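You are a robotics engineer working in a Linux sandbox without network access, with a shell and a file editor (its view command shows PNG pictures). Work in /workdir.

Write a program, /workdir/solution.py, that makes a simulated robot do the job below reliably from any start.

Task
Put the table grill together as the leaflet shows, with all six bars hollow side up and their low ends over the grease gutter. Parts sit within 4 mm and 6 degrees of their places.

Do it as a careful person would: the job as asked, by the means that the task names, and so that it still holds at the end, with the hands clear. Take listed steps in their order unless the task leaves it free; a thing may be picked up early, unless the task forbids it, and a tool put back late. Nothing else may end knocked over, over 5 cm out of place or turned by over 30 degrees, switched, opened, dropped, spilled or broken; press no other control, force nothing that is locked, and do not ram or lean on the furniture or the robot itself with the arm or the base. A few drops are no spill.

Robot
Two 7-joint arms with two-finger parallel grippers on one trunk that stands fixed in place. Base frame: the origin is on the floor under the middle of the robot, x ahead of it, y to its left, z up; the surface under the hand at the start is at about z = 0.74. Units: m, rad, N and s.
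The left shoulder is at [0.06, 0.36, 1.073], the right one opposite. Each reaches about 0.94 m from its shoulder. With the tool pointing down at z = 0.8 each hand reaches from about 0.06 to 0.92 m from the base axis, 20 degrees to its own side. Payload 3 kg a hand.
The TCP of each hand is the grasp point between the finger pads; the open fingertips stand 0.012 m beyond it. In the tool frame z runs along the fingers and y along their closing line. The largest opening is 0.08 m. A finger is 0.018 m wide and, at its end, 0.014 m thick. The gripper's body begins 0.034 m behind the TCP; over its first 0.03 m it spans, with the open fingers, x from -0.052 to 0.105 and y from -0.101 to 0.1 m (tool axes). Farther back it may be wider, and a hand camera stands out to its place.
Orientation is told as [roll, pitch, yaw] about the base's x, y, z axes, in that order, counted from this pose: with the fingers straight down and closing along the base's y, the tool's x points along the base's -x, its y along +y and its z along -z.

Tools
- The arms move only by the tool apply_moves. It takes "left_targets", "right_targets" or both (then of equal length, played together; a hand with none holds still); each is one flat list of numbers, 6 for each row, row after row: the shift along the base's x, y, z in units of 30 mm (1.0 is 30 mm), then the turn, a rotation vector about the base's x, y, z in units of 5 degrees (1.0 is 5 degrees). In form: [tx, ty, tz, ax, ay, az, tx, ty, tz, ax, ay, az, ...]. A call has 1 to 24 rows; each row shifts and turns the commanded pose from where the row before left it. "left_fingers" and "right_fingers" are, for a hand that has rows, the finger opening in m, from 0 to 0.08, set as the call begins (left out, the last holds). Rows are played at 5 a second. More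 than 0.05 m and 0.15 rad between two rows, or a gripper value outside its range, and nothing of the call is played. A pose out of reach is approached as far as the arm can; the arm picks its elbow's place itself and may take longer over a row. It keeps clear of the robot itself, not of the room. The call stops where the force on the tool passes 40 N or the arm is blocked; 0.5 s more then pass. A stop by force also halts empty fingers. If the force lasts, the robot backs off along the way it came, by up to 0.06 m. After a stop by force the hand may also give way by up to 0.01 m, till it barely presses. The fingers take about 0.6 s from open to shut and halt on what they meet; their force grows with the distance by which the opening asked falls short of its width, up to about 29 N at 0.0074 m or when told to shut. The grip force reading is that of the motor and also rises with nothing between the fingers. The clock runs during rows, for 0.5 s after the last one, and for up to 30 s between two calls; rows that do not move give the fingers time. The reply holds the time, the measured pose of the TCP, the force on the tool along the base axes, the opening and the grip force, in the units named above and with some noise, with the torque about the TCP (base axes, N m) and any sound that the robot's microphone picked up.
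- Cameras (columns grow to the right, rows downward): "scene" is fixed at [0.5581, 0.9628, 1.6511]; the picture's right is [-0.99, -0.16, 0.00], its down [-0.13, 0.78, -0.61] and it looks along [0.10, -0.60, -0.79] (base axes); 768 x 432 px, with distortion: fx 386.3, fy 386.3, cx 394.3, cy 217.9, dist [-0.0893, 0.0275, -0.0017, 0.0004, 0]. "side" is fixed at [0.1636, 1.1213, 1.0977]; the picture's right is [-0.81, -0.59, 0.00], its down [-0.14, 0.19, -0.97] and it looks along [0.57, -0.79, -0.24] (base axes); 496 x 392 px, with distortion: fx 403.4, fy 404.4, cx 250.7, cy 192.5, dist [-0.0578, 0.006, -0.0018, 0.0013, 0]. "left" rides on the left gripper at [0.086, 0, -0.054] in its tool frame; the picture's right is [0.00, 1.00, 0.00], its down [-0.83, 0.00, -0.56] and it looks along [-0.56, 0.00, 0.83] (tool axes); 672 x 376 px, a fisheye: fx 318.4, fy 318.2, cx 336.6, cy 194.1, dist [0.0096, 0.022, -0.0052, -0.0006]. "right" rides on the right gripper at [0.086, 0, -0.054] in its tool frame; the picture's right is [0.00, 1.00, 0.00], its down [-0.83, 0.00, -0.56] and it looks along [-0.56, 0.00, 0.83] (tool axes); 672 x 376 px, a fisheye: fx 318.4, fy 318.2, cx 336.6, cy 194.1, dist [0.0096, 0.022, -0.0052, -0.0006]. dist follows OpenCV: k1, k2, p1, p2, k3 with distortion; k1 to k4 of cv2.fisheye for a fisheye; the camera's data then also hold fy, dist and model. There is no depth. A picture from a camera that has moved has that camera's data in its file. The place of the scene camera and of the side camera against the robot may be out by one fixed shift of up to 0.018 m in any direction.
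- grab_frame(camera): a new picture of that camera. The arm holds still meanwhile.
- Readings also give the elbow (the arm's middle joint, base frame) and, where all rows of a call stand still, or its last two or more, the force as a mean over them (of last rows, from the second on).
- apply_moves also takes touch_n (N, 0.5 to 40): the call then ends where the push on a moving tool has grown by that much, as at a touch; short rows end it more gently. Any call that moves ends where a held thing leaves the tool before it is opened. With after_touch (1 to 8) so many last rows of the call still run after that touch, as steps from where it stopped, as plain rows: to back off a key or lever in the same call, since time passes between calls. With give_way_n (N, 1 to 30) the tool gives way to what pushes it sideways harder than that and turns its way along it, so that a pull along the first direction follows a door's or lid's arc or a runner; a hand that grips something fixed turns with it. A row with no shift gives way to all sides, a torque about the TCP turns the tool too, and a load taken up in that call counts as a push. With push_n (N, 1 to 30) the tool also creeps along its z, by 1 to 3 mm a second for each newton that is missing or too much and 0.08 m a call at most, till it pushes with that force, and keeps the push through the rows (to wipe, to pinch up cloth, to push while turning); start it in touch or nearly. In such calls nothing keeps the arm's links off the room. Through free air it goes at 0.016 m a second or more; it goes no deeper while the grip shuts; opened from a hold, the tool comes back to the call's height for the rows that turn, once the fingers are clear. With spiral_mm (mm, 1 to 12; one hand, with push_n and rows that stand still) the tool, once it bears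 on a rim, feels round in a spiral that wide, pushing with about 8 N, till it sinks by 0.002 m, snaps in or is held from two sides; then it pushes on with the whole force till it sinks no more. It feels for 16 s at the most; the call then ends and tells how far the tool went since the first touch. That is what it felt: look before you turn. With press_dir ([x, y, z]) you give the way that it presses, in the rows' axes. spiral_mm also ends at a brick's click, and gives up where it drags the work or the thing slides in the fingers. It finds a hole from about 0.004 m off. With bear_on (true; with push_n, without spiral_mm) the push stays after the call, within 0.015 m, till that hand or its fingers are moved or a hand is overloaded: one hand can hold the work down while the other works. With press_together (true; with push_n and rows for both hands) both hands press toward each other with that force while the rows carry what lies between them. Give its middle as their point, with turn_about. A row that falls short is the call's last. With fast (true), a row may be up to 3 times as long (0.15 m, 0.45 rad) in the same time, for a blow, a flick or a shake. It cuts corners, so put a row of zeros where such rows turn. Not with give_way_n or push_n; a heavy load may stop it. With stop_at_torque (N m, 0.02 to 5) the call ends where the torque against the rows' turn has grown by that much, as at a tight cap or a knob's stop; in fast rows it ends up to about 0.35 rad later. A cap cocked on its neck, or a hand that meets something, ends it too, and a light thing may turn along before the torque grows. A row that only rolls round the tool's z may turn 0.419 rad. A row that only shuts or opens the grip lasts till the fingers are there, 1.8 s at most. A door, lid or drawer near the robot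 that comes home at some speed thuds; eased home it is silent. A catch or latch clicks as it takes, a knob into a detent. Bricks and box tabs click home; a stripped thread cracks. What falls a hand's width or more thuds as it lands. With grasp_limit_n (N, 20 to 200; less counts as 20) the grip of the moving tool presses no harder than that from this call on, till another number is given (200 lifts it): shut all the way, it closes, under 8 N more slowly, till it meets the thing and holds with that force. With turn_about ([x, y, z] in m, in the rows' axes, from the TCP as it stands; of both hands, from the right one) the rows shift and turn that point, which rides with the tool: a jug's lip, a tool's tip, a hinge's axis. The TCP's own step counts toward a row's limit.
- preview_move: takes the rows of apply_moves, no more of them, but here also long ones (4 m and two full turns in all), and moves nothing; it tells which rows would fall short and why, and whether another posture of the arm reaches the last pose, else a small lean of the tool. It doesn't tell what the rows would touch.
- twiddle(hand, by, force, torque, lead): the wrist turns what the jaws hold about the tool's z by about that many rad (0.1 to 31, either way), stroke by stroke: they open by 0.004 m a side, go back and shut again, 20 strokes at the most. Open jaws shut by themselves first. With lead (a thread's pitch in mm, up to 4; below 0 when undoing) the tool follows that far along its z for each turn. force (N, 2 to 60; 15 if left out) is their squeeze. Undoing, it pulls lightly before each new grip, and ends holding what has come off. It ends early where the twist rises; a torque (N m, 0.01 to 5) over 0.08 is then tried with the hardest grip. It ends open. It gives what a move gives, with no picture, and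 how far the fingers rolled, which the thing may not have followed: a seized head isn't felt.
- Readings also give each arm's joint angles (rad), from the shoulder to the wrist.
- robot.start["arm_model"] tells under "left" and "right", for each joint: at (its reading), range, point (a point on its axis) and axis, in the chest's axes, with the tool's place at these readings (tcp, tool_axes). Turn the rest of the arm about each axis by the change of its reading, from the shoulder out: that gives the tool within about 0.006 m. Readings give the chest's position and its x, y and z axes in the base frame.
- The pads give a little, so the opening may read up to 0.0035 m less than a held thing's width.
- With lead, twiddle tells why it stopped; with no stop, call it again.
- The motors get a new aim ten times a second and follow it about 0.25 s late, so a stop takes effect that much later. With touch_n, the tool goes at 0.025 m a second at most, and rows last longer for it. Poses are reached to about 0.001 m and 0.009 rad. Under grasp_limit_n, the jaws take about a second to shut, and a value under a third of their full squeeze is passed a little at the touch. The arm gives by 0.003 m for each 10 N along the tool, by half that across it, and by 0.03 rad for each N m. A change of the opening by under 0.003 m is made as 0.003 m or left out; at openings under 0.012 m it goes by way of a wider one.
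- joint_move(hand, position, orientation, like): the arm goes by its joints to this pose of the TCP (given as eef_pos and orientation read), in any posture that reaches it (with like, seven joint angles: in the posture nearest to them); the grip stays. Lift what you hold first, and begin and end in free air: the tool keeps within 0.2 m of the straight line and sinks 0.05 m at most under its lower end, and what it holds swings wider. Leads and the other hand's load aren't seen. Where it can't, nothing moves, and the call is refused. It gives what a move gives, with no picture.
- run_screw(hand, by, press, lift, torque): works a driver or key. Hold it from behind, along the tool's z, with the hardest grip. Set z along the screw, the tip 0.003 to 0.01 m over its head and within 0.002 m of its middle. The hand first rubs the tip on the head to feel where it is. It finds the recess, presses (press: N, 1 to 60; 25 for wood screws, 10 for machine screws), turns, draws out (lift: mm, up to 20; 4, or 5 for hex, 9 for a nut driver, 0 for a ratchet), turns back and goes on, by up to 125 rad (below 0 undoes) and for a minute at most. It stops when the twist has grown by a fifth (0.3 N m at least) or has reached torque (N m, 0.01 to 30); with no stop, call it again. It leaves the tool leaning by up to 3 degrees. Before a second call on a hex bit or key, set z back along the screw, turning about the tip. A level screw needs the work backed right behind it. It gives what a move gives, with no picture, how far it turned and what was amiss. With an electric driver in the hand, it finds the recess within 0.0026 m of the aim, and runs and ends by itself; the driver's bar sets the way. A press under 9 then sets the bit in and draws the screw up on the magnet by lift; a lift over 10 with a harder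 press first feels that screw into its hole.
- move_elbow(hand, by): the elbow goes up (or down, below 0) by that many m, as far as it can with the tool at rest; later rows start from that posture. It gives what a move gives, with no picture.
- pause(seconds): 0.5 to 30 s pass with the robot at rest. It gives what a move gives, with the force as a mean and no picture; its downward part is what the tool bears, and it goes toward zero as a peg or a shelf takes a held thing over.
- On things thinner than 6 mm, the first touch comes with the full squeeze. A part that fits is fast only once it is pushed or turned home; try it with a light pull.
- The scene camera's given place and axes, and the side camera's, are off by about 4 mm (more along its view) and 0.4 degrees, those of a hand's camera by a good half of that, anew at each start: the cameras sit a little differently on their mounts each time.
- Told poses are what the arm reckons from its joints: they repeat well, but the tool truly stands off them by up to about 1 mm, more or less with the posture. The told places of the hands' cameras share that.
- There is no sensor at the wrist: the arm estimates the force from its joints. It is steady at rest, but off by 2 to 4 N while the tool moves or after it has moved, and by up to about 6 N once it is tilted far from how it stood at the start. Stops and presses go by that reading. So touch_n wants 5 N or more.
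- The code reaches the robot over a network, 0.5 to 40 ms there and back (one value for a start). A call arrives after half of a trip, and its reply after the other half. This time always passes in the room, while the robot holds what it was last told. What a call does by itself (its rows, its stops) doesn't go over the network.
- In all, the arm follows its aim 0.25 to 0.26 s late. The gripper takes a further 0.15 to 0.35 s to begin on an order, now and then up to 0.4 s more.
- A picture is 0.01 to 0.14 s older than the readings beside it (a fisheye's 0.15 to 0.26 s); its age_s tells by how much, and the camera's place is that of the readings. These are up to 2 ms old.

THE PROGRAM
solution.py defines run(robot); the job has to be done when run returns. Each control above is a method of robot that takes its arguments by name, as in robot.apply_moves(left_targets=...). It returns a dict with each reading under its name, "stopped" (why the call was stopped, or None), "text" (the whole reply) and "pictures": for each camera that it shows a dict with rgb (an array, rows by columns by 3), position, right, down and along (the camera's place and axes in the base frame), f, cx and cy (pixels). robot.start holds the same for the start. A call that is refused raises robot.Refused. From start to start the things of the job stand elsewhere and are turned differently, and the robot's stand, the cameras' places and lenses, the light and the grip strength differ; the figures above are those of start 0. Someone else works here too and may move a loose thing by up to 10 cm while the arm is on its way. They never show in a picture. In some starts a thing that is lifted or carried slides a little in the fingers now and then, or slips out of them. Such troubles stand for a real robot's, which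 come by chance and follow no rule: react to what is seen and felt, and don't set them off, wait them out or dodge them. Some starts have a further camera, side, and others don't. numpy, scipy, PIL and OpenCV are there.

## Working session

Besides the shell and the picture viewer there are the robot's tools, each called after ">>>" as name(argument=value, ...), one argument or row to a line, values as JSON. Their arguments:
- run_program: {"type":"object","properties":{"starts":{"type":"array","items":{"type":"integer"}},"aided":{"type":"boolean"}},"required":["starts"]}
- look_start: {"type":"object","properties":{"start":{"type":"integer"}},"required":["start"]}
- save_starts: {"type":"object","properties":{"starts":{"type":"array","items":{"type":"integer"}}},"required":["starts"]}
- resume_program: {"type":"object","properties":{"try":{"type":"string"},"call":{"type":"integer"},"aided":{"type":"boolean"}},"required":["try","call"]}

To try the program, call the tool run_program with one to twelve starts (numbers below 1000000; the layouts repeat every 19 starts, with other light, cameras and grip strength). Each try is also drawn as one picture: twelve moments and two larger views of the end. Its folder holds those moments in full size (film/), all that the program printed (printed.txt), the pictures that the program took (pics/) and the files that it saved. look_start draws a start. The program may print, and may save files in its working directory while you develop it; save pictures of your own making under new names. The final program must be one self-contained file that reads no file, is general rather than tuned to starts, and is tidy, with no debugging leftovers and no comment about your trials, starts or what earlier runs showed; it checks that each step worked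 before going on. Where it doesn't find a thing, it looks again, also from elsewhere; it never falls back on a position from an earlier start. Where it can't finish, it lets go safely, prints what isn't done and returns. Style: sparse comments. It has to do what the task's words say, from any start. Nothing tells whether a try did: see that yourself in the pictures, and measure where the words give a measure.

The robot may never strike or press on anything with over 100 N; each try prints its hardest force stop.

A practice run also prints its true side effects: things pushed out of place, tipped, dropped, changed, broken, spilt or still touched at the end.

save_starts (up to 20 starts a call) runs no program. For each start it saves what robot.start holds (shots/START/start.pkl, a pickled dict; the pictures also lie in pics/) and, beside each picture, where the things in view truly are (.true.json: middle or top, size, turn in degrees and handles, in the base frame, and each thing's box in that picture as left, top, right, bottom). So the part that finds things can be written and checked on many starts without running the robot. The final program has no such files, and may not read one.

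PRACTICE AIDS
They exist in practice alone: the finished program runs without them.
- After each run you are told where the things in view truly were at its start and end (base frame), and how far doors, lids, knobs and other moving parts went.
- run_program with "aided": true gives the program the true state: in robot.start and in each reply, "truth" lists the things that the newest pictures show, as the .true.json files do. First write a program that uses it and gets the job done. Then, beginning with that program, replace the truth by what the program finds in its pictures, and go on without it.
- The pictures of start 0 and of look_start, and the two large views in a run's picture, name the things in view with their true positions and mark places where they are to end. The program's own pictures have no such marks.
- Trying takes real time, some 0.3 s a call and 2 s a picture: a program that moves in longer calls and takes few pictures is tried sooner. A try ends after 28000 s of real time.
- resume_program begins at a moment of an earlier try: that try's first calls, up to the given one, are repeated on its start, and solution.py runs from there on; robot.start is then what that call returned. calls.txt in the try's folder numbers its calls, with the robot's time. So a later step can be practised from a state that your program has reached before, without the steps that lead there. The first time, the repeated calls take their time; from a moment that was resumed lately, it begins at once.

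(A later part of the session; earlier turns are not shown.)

```bash
cd /workdir; cat src/d_vision.py src/e_arm.py
```

```text
class View:
    """A hand camera's picture. The mount holds the estimated error of that camera's told place."""

    def __init__(self, picture, tool, opening, mount):
        u, _, v = np.linalg.svd(np.array([picture["right"], picture["down"], picture["along"]], float).T)
        self.told = shift(*picture["position"])
        self.told[:3, :3] = u @ v
        self.focal = np.array([picture["f"], picture.get("fy", picture["f"])])
        self.centre = np.array([picture["cx"], picture["cy"]])
        self.dist = np.array(picture["dist"], float)
        self.tool, self.opening, self.mount = tool, opening, mount
        self.hand, self.load = hand_shape(opening), []
        self.image = cv2.GaussianBlur(np.asarray(picture["rgb"], np.float32), (0, 0), 0.5)

    @property
    def pose(self):
        return self.told @ from_vector(self.mount)

    @property
    def eye(self):
        return self.pose[:3, 3]

    def project(self, points):
        c = carry(inv(self.pose), points)
        r = np.maximum(np.hypot(c[..., 0], c[..., 1]), 1e-9)
        angle = np.arctan2(r, c[..., 2])
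        a2, k = np.minimum(angle, 1.4) ** 2, self.dist
        bent = angle * (1 + a2 * (k[0] + a2 * (k[1] + a2 * (k[2] + a2 * k[3]))))
        return c[..., :2] * (bent / r)[..., None] * self.focal + self.centre

    def inside(self, pixels, border=5):
        size = np.array(self.image.shape[1::-1])
        within = ((pixels > border) & (pixels < size - 1 - border)).all(-1)
        return within & (np.linalg.norm((pixels - self.centre) / self.focal, axis=-1) < 1.05)

    def sees(self, points, blockers=()):
        seen = self.inside(self.project(points))
        for shape, pose, margin in [(self.hand, self.tool, 1.5 * MM)] + [(s, T, 0.0) for s, T in [*blockers, *self.load]]:
            back = inv(pose)
            seen[seen] = ~shape.cuts(carry(back, self.eye), carry(back, points[seen]), far=0.985, margin=margin)
        return seen

    def sample(self, pixels):
        if pixels.size == 0:
            return np.zeros(pixels.shape[:-1] + (3,), np.float32)
        return cv2.remap(self.image, pixels.astype(np.float32), None, cv2.INTER_LINEAR,
                         borderMode=cv2.BORDER_REPLICATE)


class Profiles:
    """A picture's contrast across expected edges. Offsets count in pixels, or in grains where those look larger."""

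    STEP = 0.5

    def __init__(self, view, points, tangents, outward, radius, grain=0.0):
        self.points, self.pixels = points, view.project(points)
        slopes = np.stack([view.project(points + 1e-5 * e) - self.pixels for e in np.eye(3)], 2) / 1e-5
        along = unit(np.einsum("nij,nj->ni", slopes, tangents))
        across = along[:, ::-1] * (1, -1)
        gain = np.einsum("ni,nij->nj", across, slopes)
        sign = np.where((gain * outward).sum(1) < 0, -1, 1)[:, None]
        scale = np.maximum(grain * np.linalg.norm(gain, axis=1, keepdims=True), 1.0)
        self.across, self.gain = across * sign * scale, gain * sign / scale
        self.offsets = np.arange(-radius - 2, radius + 2.1, self.STEP)
        line = self.pixels[:, None] + self.offsets[:, None] * self.across[:, None]
        profile = sum(view.sample(line + d * along[:, None]) for d in (-1.5, 0, 1.5)) / 3
        self.slope = gaussian_filter1d(profile, 1.0, axis=1, order=1, mode="nearest") / self.STEP
        self.strength = np.linalg.norm(self.slope, axis=2)
        level = gaussian_filter1d(np.linalg.norm(profile, axis=2), 3.0, axis=1, mode="nearest")
        self.contrast = self.strength / (level + 40) * view.inside(line, 2)
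        self.peak = np.zeros(self.strength.shape, bool)
        self.peak[:, 1:-1] = (self.strength[:, 1:-1] > self.strength[:, :-2]) & (np.diff(self.strength)[:, 1:] <= 0)
        self.weight = np.ones(len(points))

    def motion(self, frame):
        """The edges' shift for each component of a small move of the points, in that frame."""
        gain = self.gain @ frame[:3, :3]
        return np.c_[gain, np.cross(carry(inv(frame), self.points), gain)]

    def nearest(self, radius):
        """Offset and quality (0 to 1) of the best edge near each sample."""
        s = self.strength
        quality = np.clip((self.contrast - 0.015) / 0.06, 0, 1) * (self.peak & (np.abs(self.offsets) <= radius))
        merit = quality * (1 + 2 * np.minimum(self.contrast, 0.3)) * (1 - 0.6 * np.abs(self.offsets) / radius)
        rows, best = np.arange(len(s)), np.clip(merit.argmax(1), 1, s.shape[1] - 2)
        a, b, c = s[rows, best - 1], s[rows, best], s[rows, best + 1]
        fine = np.clip(0.5 * (a - c) / np.minimum(a - 2 * b + c, -1e-6), -0.5, 0.5)
        return self.offsets[best] + fine * self.STEP, quality[rows, best]


class Edges(Profiles):
    """The profiles of those edges of a shape that a view shows."""

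    GRAIN = 0.6 * MM

    def __init__(self, view, shape, pose, radius, blockers=()):
        eye = carry(inv(pose), view.eye)
        sight = unit(shape.points - eye)
        facing1, facing2 = -(sight * shape.n1).sum(1), -(sight * shape.n2).sum(1)
        outward = shape.n1 + shape.n2
        lifted = shape.points + 0.3 * MM * outward
        keep = (np.maximum(facing1, facing2) > 0.03) & (np.abs((sight * shape.tangents).sum(1)) < 0.95)
        keep[keep] = view.sees(carry(pose, lifted[keep]), blockers)
        keep[keep] = ~shape.cuts(eye, lifted[keep])
        R = pose[:3, :3].T
        super().__init__(view, carry(pose, shape.points[keep]), shape.tangents[keep] @ R, outward[keep] @ R, radius,
                         self.GRAIN)
        self.index = np.flatnonzero(keep)
        contour = np.minimum(facing1, facing2)[keep] < 0.03
        self.outline = contour & ~shape.cuts(eye, lifted[keep], 1.0, 9.0)
        self.weight = np.where(self.outline, 1.0, np.where(contour, 0.5, 0.3))
        self.contrast *= np.where((self.outline & shape.dark[keep])[:, None] & (self.slope.sum(2) < 0), 0.35, 1.0)

    def matches(self):
        found, quality = self.nearest(2.0)
        return np.minimum(2 * quality, 1) * (np.abs(found) < 1.5)


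def best_move(profiles, motion, spread):
    """The small move, of about that spread, that lays the most expected edges on edges of the pictures."""
    contrast = np.vstack([p.contrast * p.peak for p in profiles])
    merit = 2 * np.clip((contrast - 0.012) / 0.04, 0, 1) * (1 + np.minimum(contrast, 0.3))
    merit *= np.concatenate([p.weight for p in profiles])[:, None]
    merit[:, [0, -1]] = 0
    every = slice(None, None, 1 + len(merit) // 700)
    merit, motion = merit[every].astype(np.float32), (motion[every] / Profiles.STEP).astype(np.float32)
    rows, middle = np.arange(len(merit)), merit.shape[1] // 2
    random = np.random.default_rng(0)
    seeds = np.zeros((1, 6))
    for scale, blur in ((1.2, 4.0), (0.35, 2.6), (0.15, 1.8), (0.06, 1.6)):
        table = gaussian_filter1d(merit, blur, axis=1, mode="constant")
        moves = np.vstack([seeds, np.repeat(seeds, 2400 // len(seeds), 0) + scale * random.normal(size=(2400, 6))])
        columns = np.clip(((moves * spread).astype(np.float32) @ motion.T + middle + 0.5).astype(int), 0, 2 * middle)
        score = table[rows, columns].sum(1) - 0.25 * (moves ** 2).sum(1)
        seeds = moves[np.argsort(-score)[:24]]
    return seeds[0] * spread


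def solve(profiles, motion, radius, spread, offset):
    """A robust step towards the nearest edges, held back by the spread round an earlier estimate."""
    found, quality = map(np.concatenate, zip(*[p.nearest(radius) for p in profiles]))
    quality = quality * np.concatenate([p.weight for p in profiles])
    step, prior = np.zeros(6), np.diag(spread ** -2.0)
    for _ in range(4):
        weight = quality / (1 + ((found - motion @ step) / (0.45 * radius)) ** 2) ** 2
        normal = motion.T @ (motion * weight[:, None]) + prior
        step = np.linalg.solve(normal, motion.T @ (weight * found) - prior @ offset)
    return step, np.sqrt(np.diag(np.linalg.inv(normal)))


def spread(x=0.0, y=0.0, z=0.0, roll=0.0, pitch=0.0, yaw=0.0):
    """How far (mm, degrees) a pose may be off."""
    return np.maximum([x * MM, y * MM, z * MM, roll * DEG, pitch * DEG, yaw * DEG], 1e-5)


class Fit:
    """The pose near a guess at which a shape's edges lie best on those in the views."""

    def __init__(self, shape, guess, views, doubt, blockers=(), reach=16, pivot=np.eye(4)):
        self.pose, self.error, self.support, self.latest, self.count = guess, doubt, 0.0, 0.0, 0
        for radius in (reach, 3.0, 2.5, 2.0, 2.0):
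            edges = [Edges(view, shape, self.pose, radius, blockers) for view in views]
            motion = np.vstack([e.motion(self.pose @ pivot) for e in edges])
            if len(motion) < 12:
                return
            if radius == reach:
                step = best_move(edges, motion, doubt)
            else:
                step, self.error = solve(edges, motion, radius, doubt, to_vector(inv(guess @ pivot) @ self.pose @ pivot))
            self.pose = self.pose @ pivot @ from_vector(step) @ inv(pivot)
        hits, weights = np.array([(e.weight @ e.matches(), e.weight.sum()) for e in edges]).T
        self.support, self.count = hits.sum() / weights.sum(), weights.sum()
        self.latest = (hits[-1] + 2 * self.support) / (weights[-1] + 2)


def calibrate(views):
    """Finds the error of a hand camera's told place from where the fingertips show."""
    mount = views[0].mount
    doubt = spread(1.6, 1.6, 3.2, 0.12, 0.12, 0.12)
    mount[:] = 0
    for radius in (24, 3.0, 2.0, 2.0, 1.5):
        profiles = []
        for view in views:
            points, tangents = fingertip_edges(view.opening)
            profiles.append(Profiles(view, carry(view.tool, points), tangents @ view.tool[:3, :3].T, UP, radius))
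        motion = -np.vstack([p.motion(view.pose) for p, view in zip(profiles, views)])
        mount += best_move(profiles, motion, doubt) if radius > 3 else solve(profiles, motion, radius, doubt, mount)[0]
    return np.mean([(np.abs(found) < 1) & (quality > 0.2) for found, quality in (p.nearest(1.5) for p in profiles)])


class Plan:
    """Maps of edge directions on level planes over the table, in which shapes are searched for."""

    CELL = 0.003
    BINS = 12

    def __init__(self, views, low=(0.40, -0.60), high=(1.10, 0.95)):
        self.views, self.low = views, np.array(low)
        self.size = ((np.array(high) - low) / self.CELL).astype(int)
        self.maps = {}

    def level(self, z):
        if z not in self.maps:
            x, y = (self.low[i] + (np.arange(2 * self.size[i]) - 0.5) * self.CELL / 2 for i in (0, 1))
            grid = np.stack(np.broadcast_arrays(x[:, None], y[None], z), -1)
            total, seen = np.zeros((self.BINS, *self.size), np.float32), np.zeros(self.size, np.float32)
            for view in self.views:
                pixels = view.project(grid)
                flat = cv2.GaussianBlur(view.sample(pixels), (0, 0), 0.6)
                gx, gy = (cv2.Sobel(flat, cv2.CV_32F, *d) / 8 for d in ((0, 1), (1, 0)))
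                xx, yy, xy = (cv2.blur((a * b).sum(2), (2, 2)) for a, b in ((gx, gx), (gy, gy), (gx, gy)))
                contrast = ((xx - yy) ** 2 + 4 * xy ** 2) ** 0.25 / (np.linalg.norm(flat, axis=2) + 40)
                merit, double = np.sqrt(np.clip((contrast - 0.015) / 0.1, 0, 1)), np.arctan2(2 * xy, xx - yy)
                coarse = grid[::8, ::8]
                shown = view.sees(coarse.reshape(-1, 3)).reshape(coarse.shape[:2])
                trust = shown * (view.eye[2] - z) ** 2 / ((coarse - view.eye) ** 2).sum(2) ** 2
                trust = cv2.resize(cv2.erode(trust.astype(np.float32), None), tuple(self.size[::-1]))
                for k in range(self.BINS):
                    agree = np.clip((np.cos(double - 2 * np.pi * k / self.BINS) - 0.6) / 0.3, 0, 1)
                    total[k] += trust * cv2.dilate(merit * agree, np.ones((4, 4)))[1::2, 1::2]
                seen += trust
            self.maps[z] = np.pad(total / (seen + 0.1), ((0, 0), (70, 70), (70, 70)))
        return self.maps[z]

    def candidates(self, shape, rest, count, turns=np.pi, allowed=None):
        """Likely poses of a shape that lies in the rest pose, shifted and turned on the table."""
        points, tangents = carry(rest, shape.points), shape.tangents @ rest[:3, :3].T
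        rising = np.maximum(shape.n1 @ rest[2, :3], shape.n2 @ rest[2, :3])
        top = (rising > 0.5) & (np.abs(tangents[:, 2]) < 0.3) & (points[:, 2] > (points[:, 2].max() + TABLE_Z) / 2)
        chosen = np.flatnonzero(top)
        chosen = chosen[np.linspace(0, len(chosen) - 1, min(len(chosen), 110)).astype(int)]
        maps = [self.level(round(float(z) / 0.004) * 0.004) for z in points[chosen, 2]]
        normals = np.arctan2(tangents[chosen, 0], -tangents[chosen, 1])
        best, best_yaw = np.zeros(self.size, np.float32), np.zeros(self.size, np.float32)
        for yaw in np.arange(0, turns, 3 * DEG):
            cells = np.round(carry(turn(z=yaw), points[chosen])[:, :2] / self.CELL).astype(int) + 70
            bins = np.round((normals + yaw) / np.pi * self.BINS).astype(int) % self.BINS
            score = np.zeros(self.size, np.float32)
            for level, k, (i, j) in zip(maps, bins, cells):
                score += level[k, i:i + self.size[0], j:j + self.size[1]]
            best_yaw[score > best] = yaw
            np.maximum(best, score, out=best)
        poses = []
        peaks = np.argwhere((best == cv2.dilate(best, np.ones((7, 7)))) & (best > 0.25 * len(chosen)))
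        for cell in peaks[np.argsort(-best[tuple(peaks.T)])][:300]:
            pose = shift(*(self.low + cell * self.CELL)) @ turn(z=float(best_yaw[tuple(cell)])) @ rest
            if len(poses) < count and (allowed is None or allowed(pose)):
                poses.append(pose)
        return poses


def table_front(views):
    """The table's front edge as (x at y = 0, slope), from the step in hue between floor and table."""
    x, y = np.arange(0.36, 0.80, 0.002), np.linspace(-0.3, 0.7, 41)
    slopes = np.linspace(-0.2, 0.2, 41)
    score = np.zeros((len(slopes), len(x)))
    for view, (i, slope) in itertools.product(views, enumerate(slopes)):
        grid = np.stack(np.broadcast_arrays(x[:, None] + slope * y, y, TABLE_Z - 0.035), -1)
        pixels = view.project(grid)
        colour = view.sample(pixels) + 8
        step = gaussian_filter1d(np.log(colour[..., 1] / colour[..., 0]), 2.0, axis=0, order=1)
        score[i] += (np.clip(step, -0.03, 0.03) * view.inside(pixels, 12)).sum(1)
    i, j = np.unravel_index(score.argmax(), score.shape)
    return x[j], slopes[i]


class Trouble(Exception):
    """A step did not work out, and can be tried again."""


class Stuck(Exception):
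    """There is no way to go on."""


CAMERA = np.array([0.086, 0, -0.054])
SIGHT = np.array([-np.sin(27 * DEG), 0, np.cos(27 * DEG)])


class Arm:
    SPAN = 0.708
    TWIST = 150 * DEG
    CLEAR_Z = TABLE_Z + 0.18

    def __init__(self, robot, name):
        self.robot, self.name = robot, name
        self.side = 1 if name == "left" else -1
        self.shoulder = np.array(robot.start["chest position"]) + robot.start["arm_model"][name]["point"][1]
        self.home = shift(0.42, self.side * 0.56, 1.06) @ DOWNWARD
        self.mount = np.zeros(6)
        self.read(robot.start)
        self.aim = self.pose

    def read(self, reply):
        self.pose = shift(*reply[self.name + "_eef_pos"])
        self.pose[:3, :3] = Rotation.from_euler("xyz", reply[self.name + "_orientation"]).as_matrix() @ DOWNWARD[:3, :3]
        self.opening = reply[self.name + "_gripper_width"]
        self.force = np.array(reply[self.name + "_contact_force"])

    def look(self):
        return View(self.robot.grab_frame(camera=self.name)["pictures"][self.name], self.pose, self.opening, self.mount)

    def slack(self, poses):
        """How much nearer than the arm's full stretch these tool poses are."""
        axis = poses[..., :3, 2]
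        back = self.shoulder - poses[..., :3, 3] + 0.2069 * axis
        along = (back * axis).sum(-1)
        aside = np.linalg.norm(back - along[..., None] * axis, axis=-1)
        return self.SPAN - np.hypot(along, aside - 0.088)

    def heading(self, poses):
        """The tool's yaw, unwound to the wrist's range, and its distance from that range's middle."""
        out = poses[..., :2, 3] - self.shoulder[:2]
        middle = np.arctan2(out[..., 1], out[..., 0]) - self.side * 45 * DEG
        twist = wrap(np.arctan2(-poses[..., 1, 0] - poses[..., 0, 1], poses[..., 1, 1] - poses[..., 0, 0]) - middle)
        return middle + twist, np.abs(twist)

    def reaches(self, pose, stretch=0.0):
        return self.slack(pose) > -stretch and self.heading(pose)[1] < self.TWIST + 20 * stretch

    def drawn_in(self, pose):
        """The pose, moved towards the shoulder as far as it takes to reach it."""
        inward = unit(self.shoulder[:2] - pose[:2, 3])
        while self.slack(pose) < -0.004:
            pose = shift(*0.004 * inward) @ pose
        return pose

    def between(self, a, b, step):
        ends = []
        for pose in (a, b):
            yaw = self.heading(pose)[0]
            ends.append(np.r_[pose[:3, 3], yaw, to_vector(turn(z=-yaw) @ pose @ DOWNWARD)[3:]])
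        change = ends[1] - ends[0]
        count = int(max(np.linalg.norm(change[:3]) / step, np.linalg.norm(change[3:]) / min(3 * step, 0.12))) + 1
        return [shift(*v[:3]) @ turn(z=v[3]) @ turn(*v[4:]) @ DOWNWARD for v in np.linspace(*ends, count + 1)[1:]]

    def play(self, poses, opening=None, touch=None):
        """Runs through the poses and comes to rest. Tells whether nothing stopped the arm."""
        rows, last = [], self.aim
        for pose in poses:
            move, spin = pose[:3, 3] - last[:3, 3], to_vector(pose @ inv(last))[3:]
            count = int(max(np.linalg.norm(move) / 0.048, np.linalg.norm(spin) / 0.14)) + 1
            rows += [np.r_[move / 0.03, spin / (5 * DEG)] / count] * count
            last = pose
        rows += [np.zeros(6)] * 2
        options = {} if touch is None else {"touch_n": touch}
        if opening is not None:
            options[self.name + "_fingers"] = float(opening)
        for i in range(0, len(rows), 24):
            reply = self.robot.apply_moves(**{self.name + "_targets": np.ravel(rows[i:i + 24]).tolist()}, **options)
            self.read(reply)
            if reply["stopped"]:
                self.aim = self.pose
                return False
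        miss = to_vector(inv(last) @ self.pose)
        self.aim = last @ from_vector(miss * (0.3 if np.abs(miss[:3]).max() < 3 * MM else 1.0))
        return True

    def slide(self, pose, opening=None, touch=None, step=0.01):
        return self.play(self.between(self.aim, pose, step), opening, touch)

    def fingers(self, opening):
        self.play([self.aim] * 2, opening)

    def travel(self, pose, opening=None):
        """Goes to a pose by way of the free air over the table's things."""
        corners = [self.aim] + [shift(z=max(self.CLEAR_Z - T[2, 3], 0)) @ T for T in (self.aim, pose)]
        path = self.between(*corners[:2], 0.02) + self.between(*corners[1:], 0.04)
        if not self.play([self.drawn_in(T) for T in path], opening):
            raise Trouble(f"the {self.name} arm was stopped on its way")
        if pose[2, 3] < self.CLEAR_Z and not self.feel_to(pose):
            raise Trouble(f"the {self.name} hand met something")

    def feel_to(self, pose, within=2 * MM):
        """A guarded straight move. One stop may be noise in the force reading, so it tries twice."""
        return any(self.slide(pose, touch=7.0) or np.linalg.norm((self.pose - pose)[:3, 3]) < within for _ in range(2))

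    def overlook(self, point, tool, opening=None, distance=0.24):
        """Takes a picture of a point from above, with about the yaw of a given tool pose."""
        for tilt in (15, 5, -5, -15):
            pose = turn(z=self.heading(tool)[0]) @ turn(y=tilt * DEG) @ DOWNWARD
            pose = shift(*point - carry(pose, CAMERA + distance * SIGHT)) @ pose
            pose[2, 3] = max(pose[2, 3], self.CLEAR_Z)
            if self.slack(pose) > -0.02:
                break
        self.travel(pose, opening)
        return self.look()
```

```bash
cd /workdir; cat src/f_scene.py src/g_plan.py
```

```text
def hand_cloud(opening, slim=False):
    """Points on the hand's underside, in the tool frame. Slim fingers stand for ones that go into a narrow gap."""
    def patch(xs, ys, z):
        return [(x, y, z) for x in xs for y in ys]

    gap = opening / 2 / MM
    points = []
    for z, across in ((12, [7] if slim else [1, 7, 13]), (-12, [12 if slim else 19]), (-22, [18 if slim else 24])):
        points += patch((-8, 0, 8), [side * (gap + y) for y in across for side in (-1, 1)], z)
    points += patch(np.linspace(-24, 24, 7), np.linspace(-100, 100, 27), -34)
    points += patch((-32, 32), np.linspace(-104, 104, 14), -42) + patch((-24, 0, 24), (-106, 106), -44)
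    points += patch((-54,), np.linspace(-30, 30, 9), -50)
    points += patch(np.linspace(70, 110, 6), np.linspace(-20, 20, 6), -42)
    return np.array(points) * MM


class Relief:
    """The height of a set of shapes over the ground plane of their frame."""

    CELL = 0.002

    def __init__(self, items, ground=0.0):
        points = np.vstack([carry(pose, shape.cloud) for shape, pose in items])
        self.low = points[:, :2].min(0) - 4 * self.CELL
        cells = np.round((points[:, :2] - self.low) / self.CELL).astype(int)
        heights = np.full(cells.max(0) + 5, ground, np.float32)
        np.maximum.at(heights, tuple(cells.T), points[:, 2])
        self.heights = cv2.dilate(heights, np.ones((3, 3)))

    def overlap(self, poses, cloud):
        """How far the cloud would have to rise from each pose to come clear."""
        points = carry(poses, cloud)
        cells = np.clip(((points[..., :2] - self.low) / self.CELL + 0.5).astype(int), 0, np.array(self.heights.shape) - 1)
        return (self.heights[cells[..., 0], cells[..., 1]] - points[..., 2]).max(-1)


TIPS = DOWNWARD @ shift(z=-0.012)


class Kind:
    """A sort of part: the ways to hold it, and its places in the brazier's frame."""

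    def __init__(self, name, shape, places, play, walls, tip, gap, width, drop, hover, ends=()):
        self.name, self.shape, self.places, self.play = name, shape, places, play
        self.gap, self.width, self.drop, self.hover = gap * MM, width * MM, drop * MM, hover * MM
        self.hand, self.slim_hand = hand_cloud(self.gap), hand_cloud(self.gap, slim=True)
        half, self.top = shape.points.max(0)[[0, 2]]
        self.rim = box_cloud(shape.points.max(0) * (1, 1, 0), 0.006) + self.top * UP
        own = Relief([(shape, np.eye(4))], -1.0)
        options = [(shift(x * MM, 0, tip * MM) @ turn(z=90 * DEG) @ TIPS, 3.0) for x in ends]
        for x, y, tilt in itertools.product(np.arange(-0.084, 0.085, 0.012), walls, range(-30, 31, 10)):
            grip = shift(x, y * MM, (tip + 0.1 * abs(tilt)) * MM) @ turn(y=tilt * DEG) @ TIPS
            if abs(x) < half - 0.02 and own.overlap(grip, self.hand[self.hand[:, 2] < -0.03]) < -3 * MM:
                end_unseen = half + x > 0.078
                options.append((grip, (x / 0.06) ** 2 + (tilt / 25) ** 2 + 1.0 * end_unseen))
        self.grips, self.costs = map(np.array, zip(*options))


PAN_KIND = Kind("coal pan", PAN, [PAN_PLACE], spread(4, 4, 0.3, 0, 0, 2), (-53.5, 53.5),
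                tip=13, gap=12, width=2.9, drop=5, hover=50)
RAIL_KIND = Kind("rail", RAIL, RAIL_PLACES, spread(1, 0.7, 0.3, 0.5, 0, 0.3), (0,),
                 tip=18, gap=18, width=6, drop=2, hover=42)
GUTTER_KIND = Kind("gutter", GUTTER, [GUTTER_PLACE], spread(4, 1.5, 0.3, 0, 0, 0.7), (-12.5, 12.5),
                   tip=7, gap=11, width=2.9, drop=4, hover=25, ends=(-108.5, 108.5))
BAR_KIND = Kind("bar", BAR, BAR_PLACES, spread(4, 0.3, 0.3, 0, 0, 0.1), (0,),
                tip=7.5, gap=27, width=23.5, drop=15, hover=25)
KINDS = [PAN_KIND, RAIL_KIND, GUTTER_KIND, BAR_KIND]
HALF_TURNS = np.array([np.eye(4), turn(z=np.pi)])


def facing(goal, pose):
    """The goal, turned round if that brings it nearer to the pose. Each part looks the same both ways."""
    return goal @ HALF_TURNS[int(goal[:3, 0] @ pose[:3, 0] < 0)]


def close(pose, goal, mm, degrees):
    miss = to_vector(inv(facing(goal, pose)) @ pose)
    return np.linalg.norm(miss[:3]) < mm * MM and np.linalg.norm(miss[3:]) < degrees * DEG


def on_table(front, points):
    inside = points[:, 0] - front[0] - front[1] * points[:, 1]
    return inside.min() > -0.12 and inside.max() < 0.52


def search(plan, shape, rests, others, possible):
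    """The best fit of a shape in one of its rest poses, clear of the other shapes; None if there is no good one."""
    taken = Relief(others, TABLE_Z) if others else None

    def allowed(pose):
        return possible(carry(pose, shape.points)) and not (taken and taken.overlap(pose, shape.points) > 0.01)

    fits = [Fit(shape, guess, plan.views, spread(4, 4, 0.5, 0, 0, 1.5), others)
            for rest in rests for guess in plan.candidates(shape, rest, 5, 2 * np.pi, allowed)]
    return max((fit for fit in fits if fit.support > 0.6 and fit.count > 40), key=lambda fit: fit.support, default=None)


class Thing:
    """Something that lies on the table, or in its seat on a carrier: a stand, the brazier or a hand."""

    def __init__(self, name, shape, seat, carrier=None, kind=None):
        self.name, self.shape, self.seat, self.carrier, self.kind = name, shape, seat, carrier, kind
        self.place, self.lost, self.corrections, self.failed_grips = None, False, 0, []

    @property
    def pose(self):
        return self.seat if self.carrier is None else self.carrier.pose @ self.seat

    @property
    def held(self):
        return isinstance(self.carrier, Arm)

    def sits(self, mm, degrees):
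        return self.place is not None and close(self.seat, self.kind.places[self.place], mm, degrees)

    def put(self, pose, carrier=None):
        self.seat, self.carrier = pose if carrier is None else inv(carrier.pose) @ pose, carrier


class Berth:
    """Where a part is to go: a seat on the table or on a carrier, which may be one of its kind's places."""

    def __init__(self, seat, carrier=None, place=None):
        self.seat, self.carrier, self.place = seat, carrier, place

    pose = Thing.pose


class Scene:
    """What is known of the things on the table."""

    def __init__(self, front, brazier, bars, rails, pan, gutter):
        self.front = front
        self.brazier = Thing("brazier", BRAZIER, brazier)
        self.stands = [Thing("rail stand", RAIL_STAND, rails), Thing("bar stand", BAR_STAND, bars)]
        self.parts = [Thing("coal pan", PAN, pan, None, PAN_KIND)]
        self.parts += [Thing("rail", RAIL, seat, self.stands[0], RAIL_KIND) for seat in RAIL_SEATS]
        self.parts += [Thing("gutter", GUTTER, gutter, None, GUTTER_KIND)]
        self.parts += [Thing("bar", BAR, seat, self.stands[1], BAR_KIND) for seat in BAR_SEATS]
        self.things = [self.brazier] + self.stands + self.parts

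    def todo(self, kind=None):
        return [part for part in self.parts if part.place is None and kind in (None, part.kind)]

    def astray(self):
        """The placed parts that are off and can still be got at."""
        placed = [part for part in self.parts if part.place is not None]
        return [part for part in placed if part.kind is placed[-1].kind and part.corrections < 5
                and not part.sits(2.0 + 0.4 * part.corrections, 3)]

    def free_places(self, kind):
        return sorted(set(range(len(kind.places))) - {part.place for part in self.parts if part.kind is kind})

    def riders(self, carrier):
        return [part for part in self.parts if part.carrier is carrier]

    def whole(self, thing):
        """The shape of a thing with all that it carries."""
        return joined([(thing.shape, np.eye(4))] + [(part.shape, part.seat) for part in self.riders(thing)])

    def blockers(self, *seen):
        return [(thing.shape, thing.pose) for thing in self.things if not (thing in seen or thing.lost or thing.held)]

    def neighbours(self, part):
        return sum(np.linalg.norm((other.pose - part.pose)[:3, 3]) < 0.045 for other in self.parts) - 1

    def loose(self):
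        """The things that stay behind when the brazier is moved."""
        return self.stands + [part for part in self.parts if part.carrier in [None] + self.stands]

    def relief(self, things):
        return Relief([(thing.shape, thing.pose) for thing in things], TABLE_Z)

    def inside_edge(self, points):
        return (points[..., 0] - self.front[0] - self.front[1] * points[..., 1]).min(-1)
def outline(x, y, z, centre=(0, 0)):
    return box_cloud(np.array([x, y, 0]) * MM, 0.012) + np.array([*centre, z]) * MM


FOOTPRINT = np.vstack([outline(124, 89, 5), outline(160, 51, 46), outline(115, 20, 48, (0, -105))])
FEET = outline(106, 70, 0)
GUTTER_ROOM = outline(128, 32, 5)
PINCHES = [shift(x * MM, y * MM, z * MM) @ turn(z=yaw * DEG) @ turn(x=lean * DEG) @ DOWNWARD for lean in (0, -14, 14)
           for x, y, z, yaw in [(0, -81, 57, 0), (-35, -81, 57, 0), (35, -81, 57, 0), (0, 81, 72, 0),
                                (-116, 0, 90, 90), (116, 0, 90, 90)]]


@functools.lru_cache(None)
def built_up(kind, without=None):
    """The brazier's relief with the parts up to this kind in their places."""
    return Relief([(BRAZIER, np.eye(4))] + [(k.shape, place) for k in KINDS[:KINDS.index(kind) + 1]
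                                            for i, place in enumerate(k.places) if (k, i) != (kind, without)])


@functools.lru_cache(None)
def placings(kind, place):
    """Tool poses for a place, in the brazier's frame, and the cost of having to let go above it."""
    tools = kind.places[place] @ HALF_TURNS[:, None] @ kind.grips
    rise = built_up(kind, place).overlap(tools, kind.hand)
    return tools, np.where(rise < kind.drop, np.clip(rise + 2 * MM, 0, None) * 100, np.inf)


def strain(arm, tools):
    """A cost that grows near the arm's limits and is infinite beyond them."""
    slack, twist = arm.slack(tools), arm.heading(tools)[1]
    cost = np.clip(1 - slack / 0.02, 0, 1) ** 2 + 0.2 * (twist / arm.TWIST) ** 2
    return np.where((slack > 0) & (twist < arm.TWIST), cost, np.inf)


class Planner:
    """Chooses arms and grips, and where the brazier has to stand for them."""

    BLOCKED = 100.0
    DRAG = 3.0
    CLEARING = 4.0

    def __init__(self, scene, arms):
        self.scene, self.arms = scene, arms
        self.gutter = next((part for part in scene.todo(GUTTER_KIND) if part.carrier is None), None)
        self.reliefs = {}

    def around(self, part):
        if part not in self.reliefs:
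            later = KINDS[KINDS.index(part.kind):] + [None]
            self.reliefs[part] = self.scene.relief([t for t in self.scene.loose() if t is not part and t.kind in later])
        return self.reliefs[part]

    def pick_costs(self, kind, pose, around, brazier):
        """Costs by arm, half turn and grip."""
        tools = pose @ HALF_TURNS[:, None] @ kind.grips
        costs = np.array([strain(arm, tools) for arm in self.arms])
        near = np.isfinite(costs).any(0)
        overlap = np.zeros(near.shape)
        overlap[near] = np.maximum(around.overlap(tools[near], kind.slim_hand),
                                   built_up(kind, 0).overlap(inv(brazier) @ tools[near], kind.slim_hand))
        margin = 0.0 if brazier is self.scene.brazier.pose else 0.008 * unit((brazier - pose)[:3, 3] * (1, 1, 0))
        overhung = built_up(kind, 0).overlap(inv(brazier), carry(pose, kind.rim) + margin) > 0
        return np.where((overlap < -1 * MM) & ~overhung, costs, np.inf)

    def shunned(self, part, grips):
        """Costs by arm, half turn and grip for being like a grip that has failed on the part."""
        costs = np.zeros((2, 2, len(grips)))
        for arm, failed in part.failed_grips:
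            apart = (HALF_TURNS[:, None] @ grips - failed)[..., :3, :] * (1, 1, 1, 25)
            costs[self.arms.index(arm)] += 2 * np.exp(-(apart ** 2).sum((2, 3)))
        return costs

    def place_costs(self, kind, place, brazier):
        tools, costs = placings(kind, place)
        return np.array([strain(arm, brazier @ tools) + costs + kind.costs for arm in self.arms])

    def pairing(self, kind, brazier):
        """Pairs the parts of a kind with its free places: a list of (cost, part, place)."""
        parts, places = self.scene.todo(kind), self.scene.free_places(kind)
        picks = [self.pick_costs(kind, part.pose, self.around(part), brazier).min(1) for part in parts]
        puts = [self.place_costs(kind, place, brazier).min(1) for place in places]
        table = np.array([[min((a + b).min(), self.BLOCKED) for b in puts] for a in picks]).reshape(len(parts), len(places))
        return [(table[i, j], parts[i], places[j]) for i, j in zip(*linear_sum_assignment(table))]

    def drag(self, goal):
        """The best (cost, arm, grip) for sliding the brazier to the goal."""
        brazier = self.scene.brazier.pose
        way = unit(inv(brazier)[:2, :2] @ (goal - brazier)[:2, 3])
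        options = [(np.inf, None, None)]
        for arm, grip in itertools.product(self.arms, self.pinches):
            lever = abs(grip[0, 3] * way[1] - grip[1, 3] * way[0])
            cost = strain(arm, np.array([brazier, goal]) @ grip).max() + (lever / 0.07) ** 2 + 50 * (1 + grip[2, 2])
            options.append((cost, arm, grip))
        return min(options, key=lambda option: option[0])

    def pinches(self):
        scene = self.scene
        riders = scene.riders(scene.brazier)
        grips = PINCHES + [part.seat @ shift(x, 0, 0.032) @ DOWNWARD for part in riders
                           if part.kind is RAIL_KIND and part.place is not None for x in np.arange(-0.09, 0.1, 0.018)]
        grips = np.array([grip @ half for grip in grips for half in HALF_TURNS])
        relief = scene.relief(scene.loose() + [scene.brazier] + riders)
        return grips[relief.overlap(scene.brazier.pose @ grips, hand_cloud(0.016, slim=True)) < 0]

    def sweep(self, goal):
        start = self.scene.brazier.pose
        return np.linspace(start, goal, int(np.linalg.norm(goal - start) / 0.01) + 2)[1:]

    def judge(self, goal, in_the_way):
        """The cost of the rest of the job with the brazier at the goal, and whether the gutter must be set aside."""
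        total, clear = 0.0, False
        for rank, kind in enumerate(KINDS):
            costs = [cost for cost, _, _ in self.pairing(kind, goal)]
            if kind is GUTTER_KIND and self.gutter:
                if goal is not self.scene.brazier.pose:
                    overshot = shift(*0.012 * unit((self.gutter.pose - goal)[:2, 3])) @ goal
                    costs = [max(costs[0], self.pairing(kind, overshot)[0][0])]
                aside = min(self.place_costs(kind, 0, goal).min(), self.BLOCKED) + self.CLEARING
                clear = in_the_way or aside < costs[0]
                costs = [aside] if clear else costs
            total += sum(cost * (1 if cost < self.BLOCKED else 7 ** (3 - rank)) for cost in costs)
        return total, clear

    def stations(self):
        """Places for the brazier, the best first: (cost, pose, whether the gutter must be set aside)."""
        scene, here = self.scene, self.scene.brazier.pose
        fixed = scene.relief([thing for thing in scene.loose() if thing is not self.gutter])
        gutter = self.gutter and scene.relief([self.gutter])
        cost, clear = self.judge(here, False)
        found = [(cost, here, clear)]
        for dx, dy in itertools.product(np.arange(-0.28, 0.09, 0.02), np.arange(-0.16, 0.17, 0.02)):
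            goal, length = shift(dx, dy) @ here, np.hypot(dx, dy)
            if length < 0.03 or not 0.03 < scene.inside_edge(carry(goal, FEET)) < 0.2:
                continue
            if fixed.overlap(self.sweep(goal), FOOTPRINT).max() > 0:
                continue
            effort = self.DRAG + 5 * length + self.drag(goal)[0]
            if effort < cost:
                rest, clear = self.judge(goal, gutter and gutter.overlap(self.sweep(goal), FOOTPRINT).max() > 0)
                found.append((effort + rest, goal, clear))
        return sorted(found, key=lambda station: station[0])

    def transfer(self, part, pick_costs, place_costs):
        """The best (cost, arm, grip in the part's frame, half turn at the place)."""
        total = pick_costs[:, :, None] + place_costs[:, None]
        arm, before, after, grip = np.unravel_index(total.argmin(), total.shape)
        return total.min(), self.arms[arm], HALF_TURNS[before] @ part.kind.grips[grip], HALF_TURNS[before ^ after]

    def next_step(self):
        """The next arm, part, grip and berth, or None if no part can be done from here."""
        scene, brazier = self.scene, self.scene.brazier.pose
        kind = scene.todo()[0].kind
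        pairs = [pair for pair in self.pairing(kind, brazier) if pair[0] < self.BLOCKED]
        if not pairs:
            return None
        _, part, place = min(pairs, key=lambda pair: (scene.neighbours(pair[1]), pair[0]))
        picks = self.pick_costs(kind, part.pose, self.around(part), brazier) + self.shunned(part, kind.grips)
        _, arm, grip, half = self.transfer(part, picks, self.place_costs(kind, place, brazier))
        return arm, part, grip, Berth(kind.places[place] @ half, scene.brazier, place)

    def destination(self, arm, part, goal, origin):
        """The goal for a held part if the arm reaches it, else another free place, else where the part came from."""
        scene, kind = self.scene, part.kind
        others = [Berth(kind.places[place] @ half, scene.brazier, place)
                  for place in scene.free_places(kind) for half in HALF_TURNS if kind is scene.todo()[0].kind]
        around = scene.relief([thing for thing in scene.things if thing is not part])
        for berth in [goal] + others + [origin]:
            tool = berth.pose @ inv(part.seat)
            if arm.reaches(tool, 5 * MM) and around.overlap(tool, kind.slim_hand) < kind.drop + 3 * MM:
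                return berth
        raise Stuck(f"there is no place within reach for the {part.name}")

    def touch(self, bar):
        """An arm, and a tool pose in the bar's frame with the fingertips on its edges."""
        options = []
        for arm, x, tilt, half in itertools.product(self.arms, (-0.04, -0.02, 0, 0.02, 0.04), range(-30, 31, 10), HALF_TURNS):
            touch = half @ shift(x, 0, BAR_KIND.top) @ turn(y=tilt * DEG) @ DOWNWARD @ shift(np.sign(tilt) * 0.009, 0, -0.012)
            options.append((strain(arm, bar.pose @ touch) + (x / 0.04) ** 2 + (tilt / 15) ** 2, arm, touch))
        return min(options, key=lambda option: option[0])[1:]

    def regrip(self, tray, goal):
        """An arm, a shallow grip on a tray that is near its goal, and the tool's pose to come down at."""
        scene, kind = self.scene, tray.kind
        grips = shift(z=kind.top - 0.008 - carry(kind.grips, np.array([[0, 0, 0.012]]))[..., 2].min()) @ kind.grips
        both = HALF_TURNS[:, None] @ grips
        starts, ends = tray.pose @ both, goal @ both
        aside = ((ends - starts)[..., :3, 3] * starts[..., :3, 1]).sum(-1, keepdims=True)
        starts[..., :3, 3] += np.clip(aside, -3 * MM, 3 * MM) * starts[..., :3, 1]
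        around = scene.relief([thing for thing in scene.things if thing is not tray])
        overlap = np.maximum(around.overlap(starts, kind.hand), around.overlap(ends, kind.hand))
        costs = np.array([strain(arm, starts) for arm in self.arms]) + self.shunned(tray, grips)
        costs += kind.costs + 500 * np.clip(overlap + 4 * MM, 0, None)
        arm, half, grip = np.unravel_index(costs.argmin(), costs.shape)
        return self.arms[arm], both[half, grip], starts[half, grip]

    def set_aside(self, goal):
        """Arm, grip and a free spot for the gutter, from which it can be hung once the brazier is at the goal."""
        scene, gutter, here = self.scene, self.gutter, self.scene.brazier.pose
        others = [(thing.shape, thing.pose) for thing in scene.loose() if thing is not gutter]
        around = Relief(others, TABLE_Z)
        taken = Relief(others + [(BRAZIER, pose) for pose in (here, (here + goal) / 2, goal)], TABLE_Z)
        picks = self.pick_costs(GUTTER_KIND, gutter.pose, around, here)
        hangs = self.place_costs(GUTTER_KIND, 0, goal)
        span = [thing.pose[1, 3] for thing in scene.things]
        options = [(np.inf, None)]
        for x, y, yaw in itertools.product(scene.front[0] + np.arange(0.045, 0.26, 0.03),
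                                           np.arange(min(span), max(span), 0.03), (0, 45, 90, 135)):
            spot = shift(x, y, TABLE_Z) @ turn(z=yaw * DEG)
            if scene.inside_edge(carry(spot, GUTTER.points)) < 0.03 or taken.overlap(spot, GUTTER_ROOM) > 0:
                continue
            puts = self.pick_costs(GUTTER_KIND, spot, around, here) + GUTTER_KIND.costs
            cost, arm, grip, half = self.transfer(gutter, picks, puts)
            overshot = shift(*0.02 * unit((spot - goal)[:2, 3])) @ goal
            cost += self.transfer(gutter, self.pick_costs(GUTTER_KIND, spot, around, overshot), hangs)[0]
            options.append((cost + 2 * np.linalg.norm((spot - gutter.pose)[:2, 3]), (arm, grip, spot @ half)))
        return min(options, key=lambda option: option[0])[1]
```

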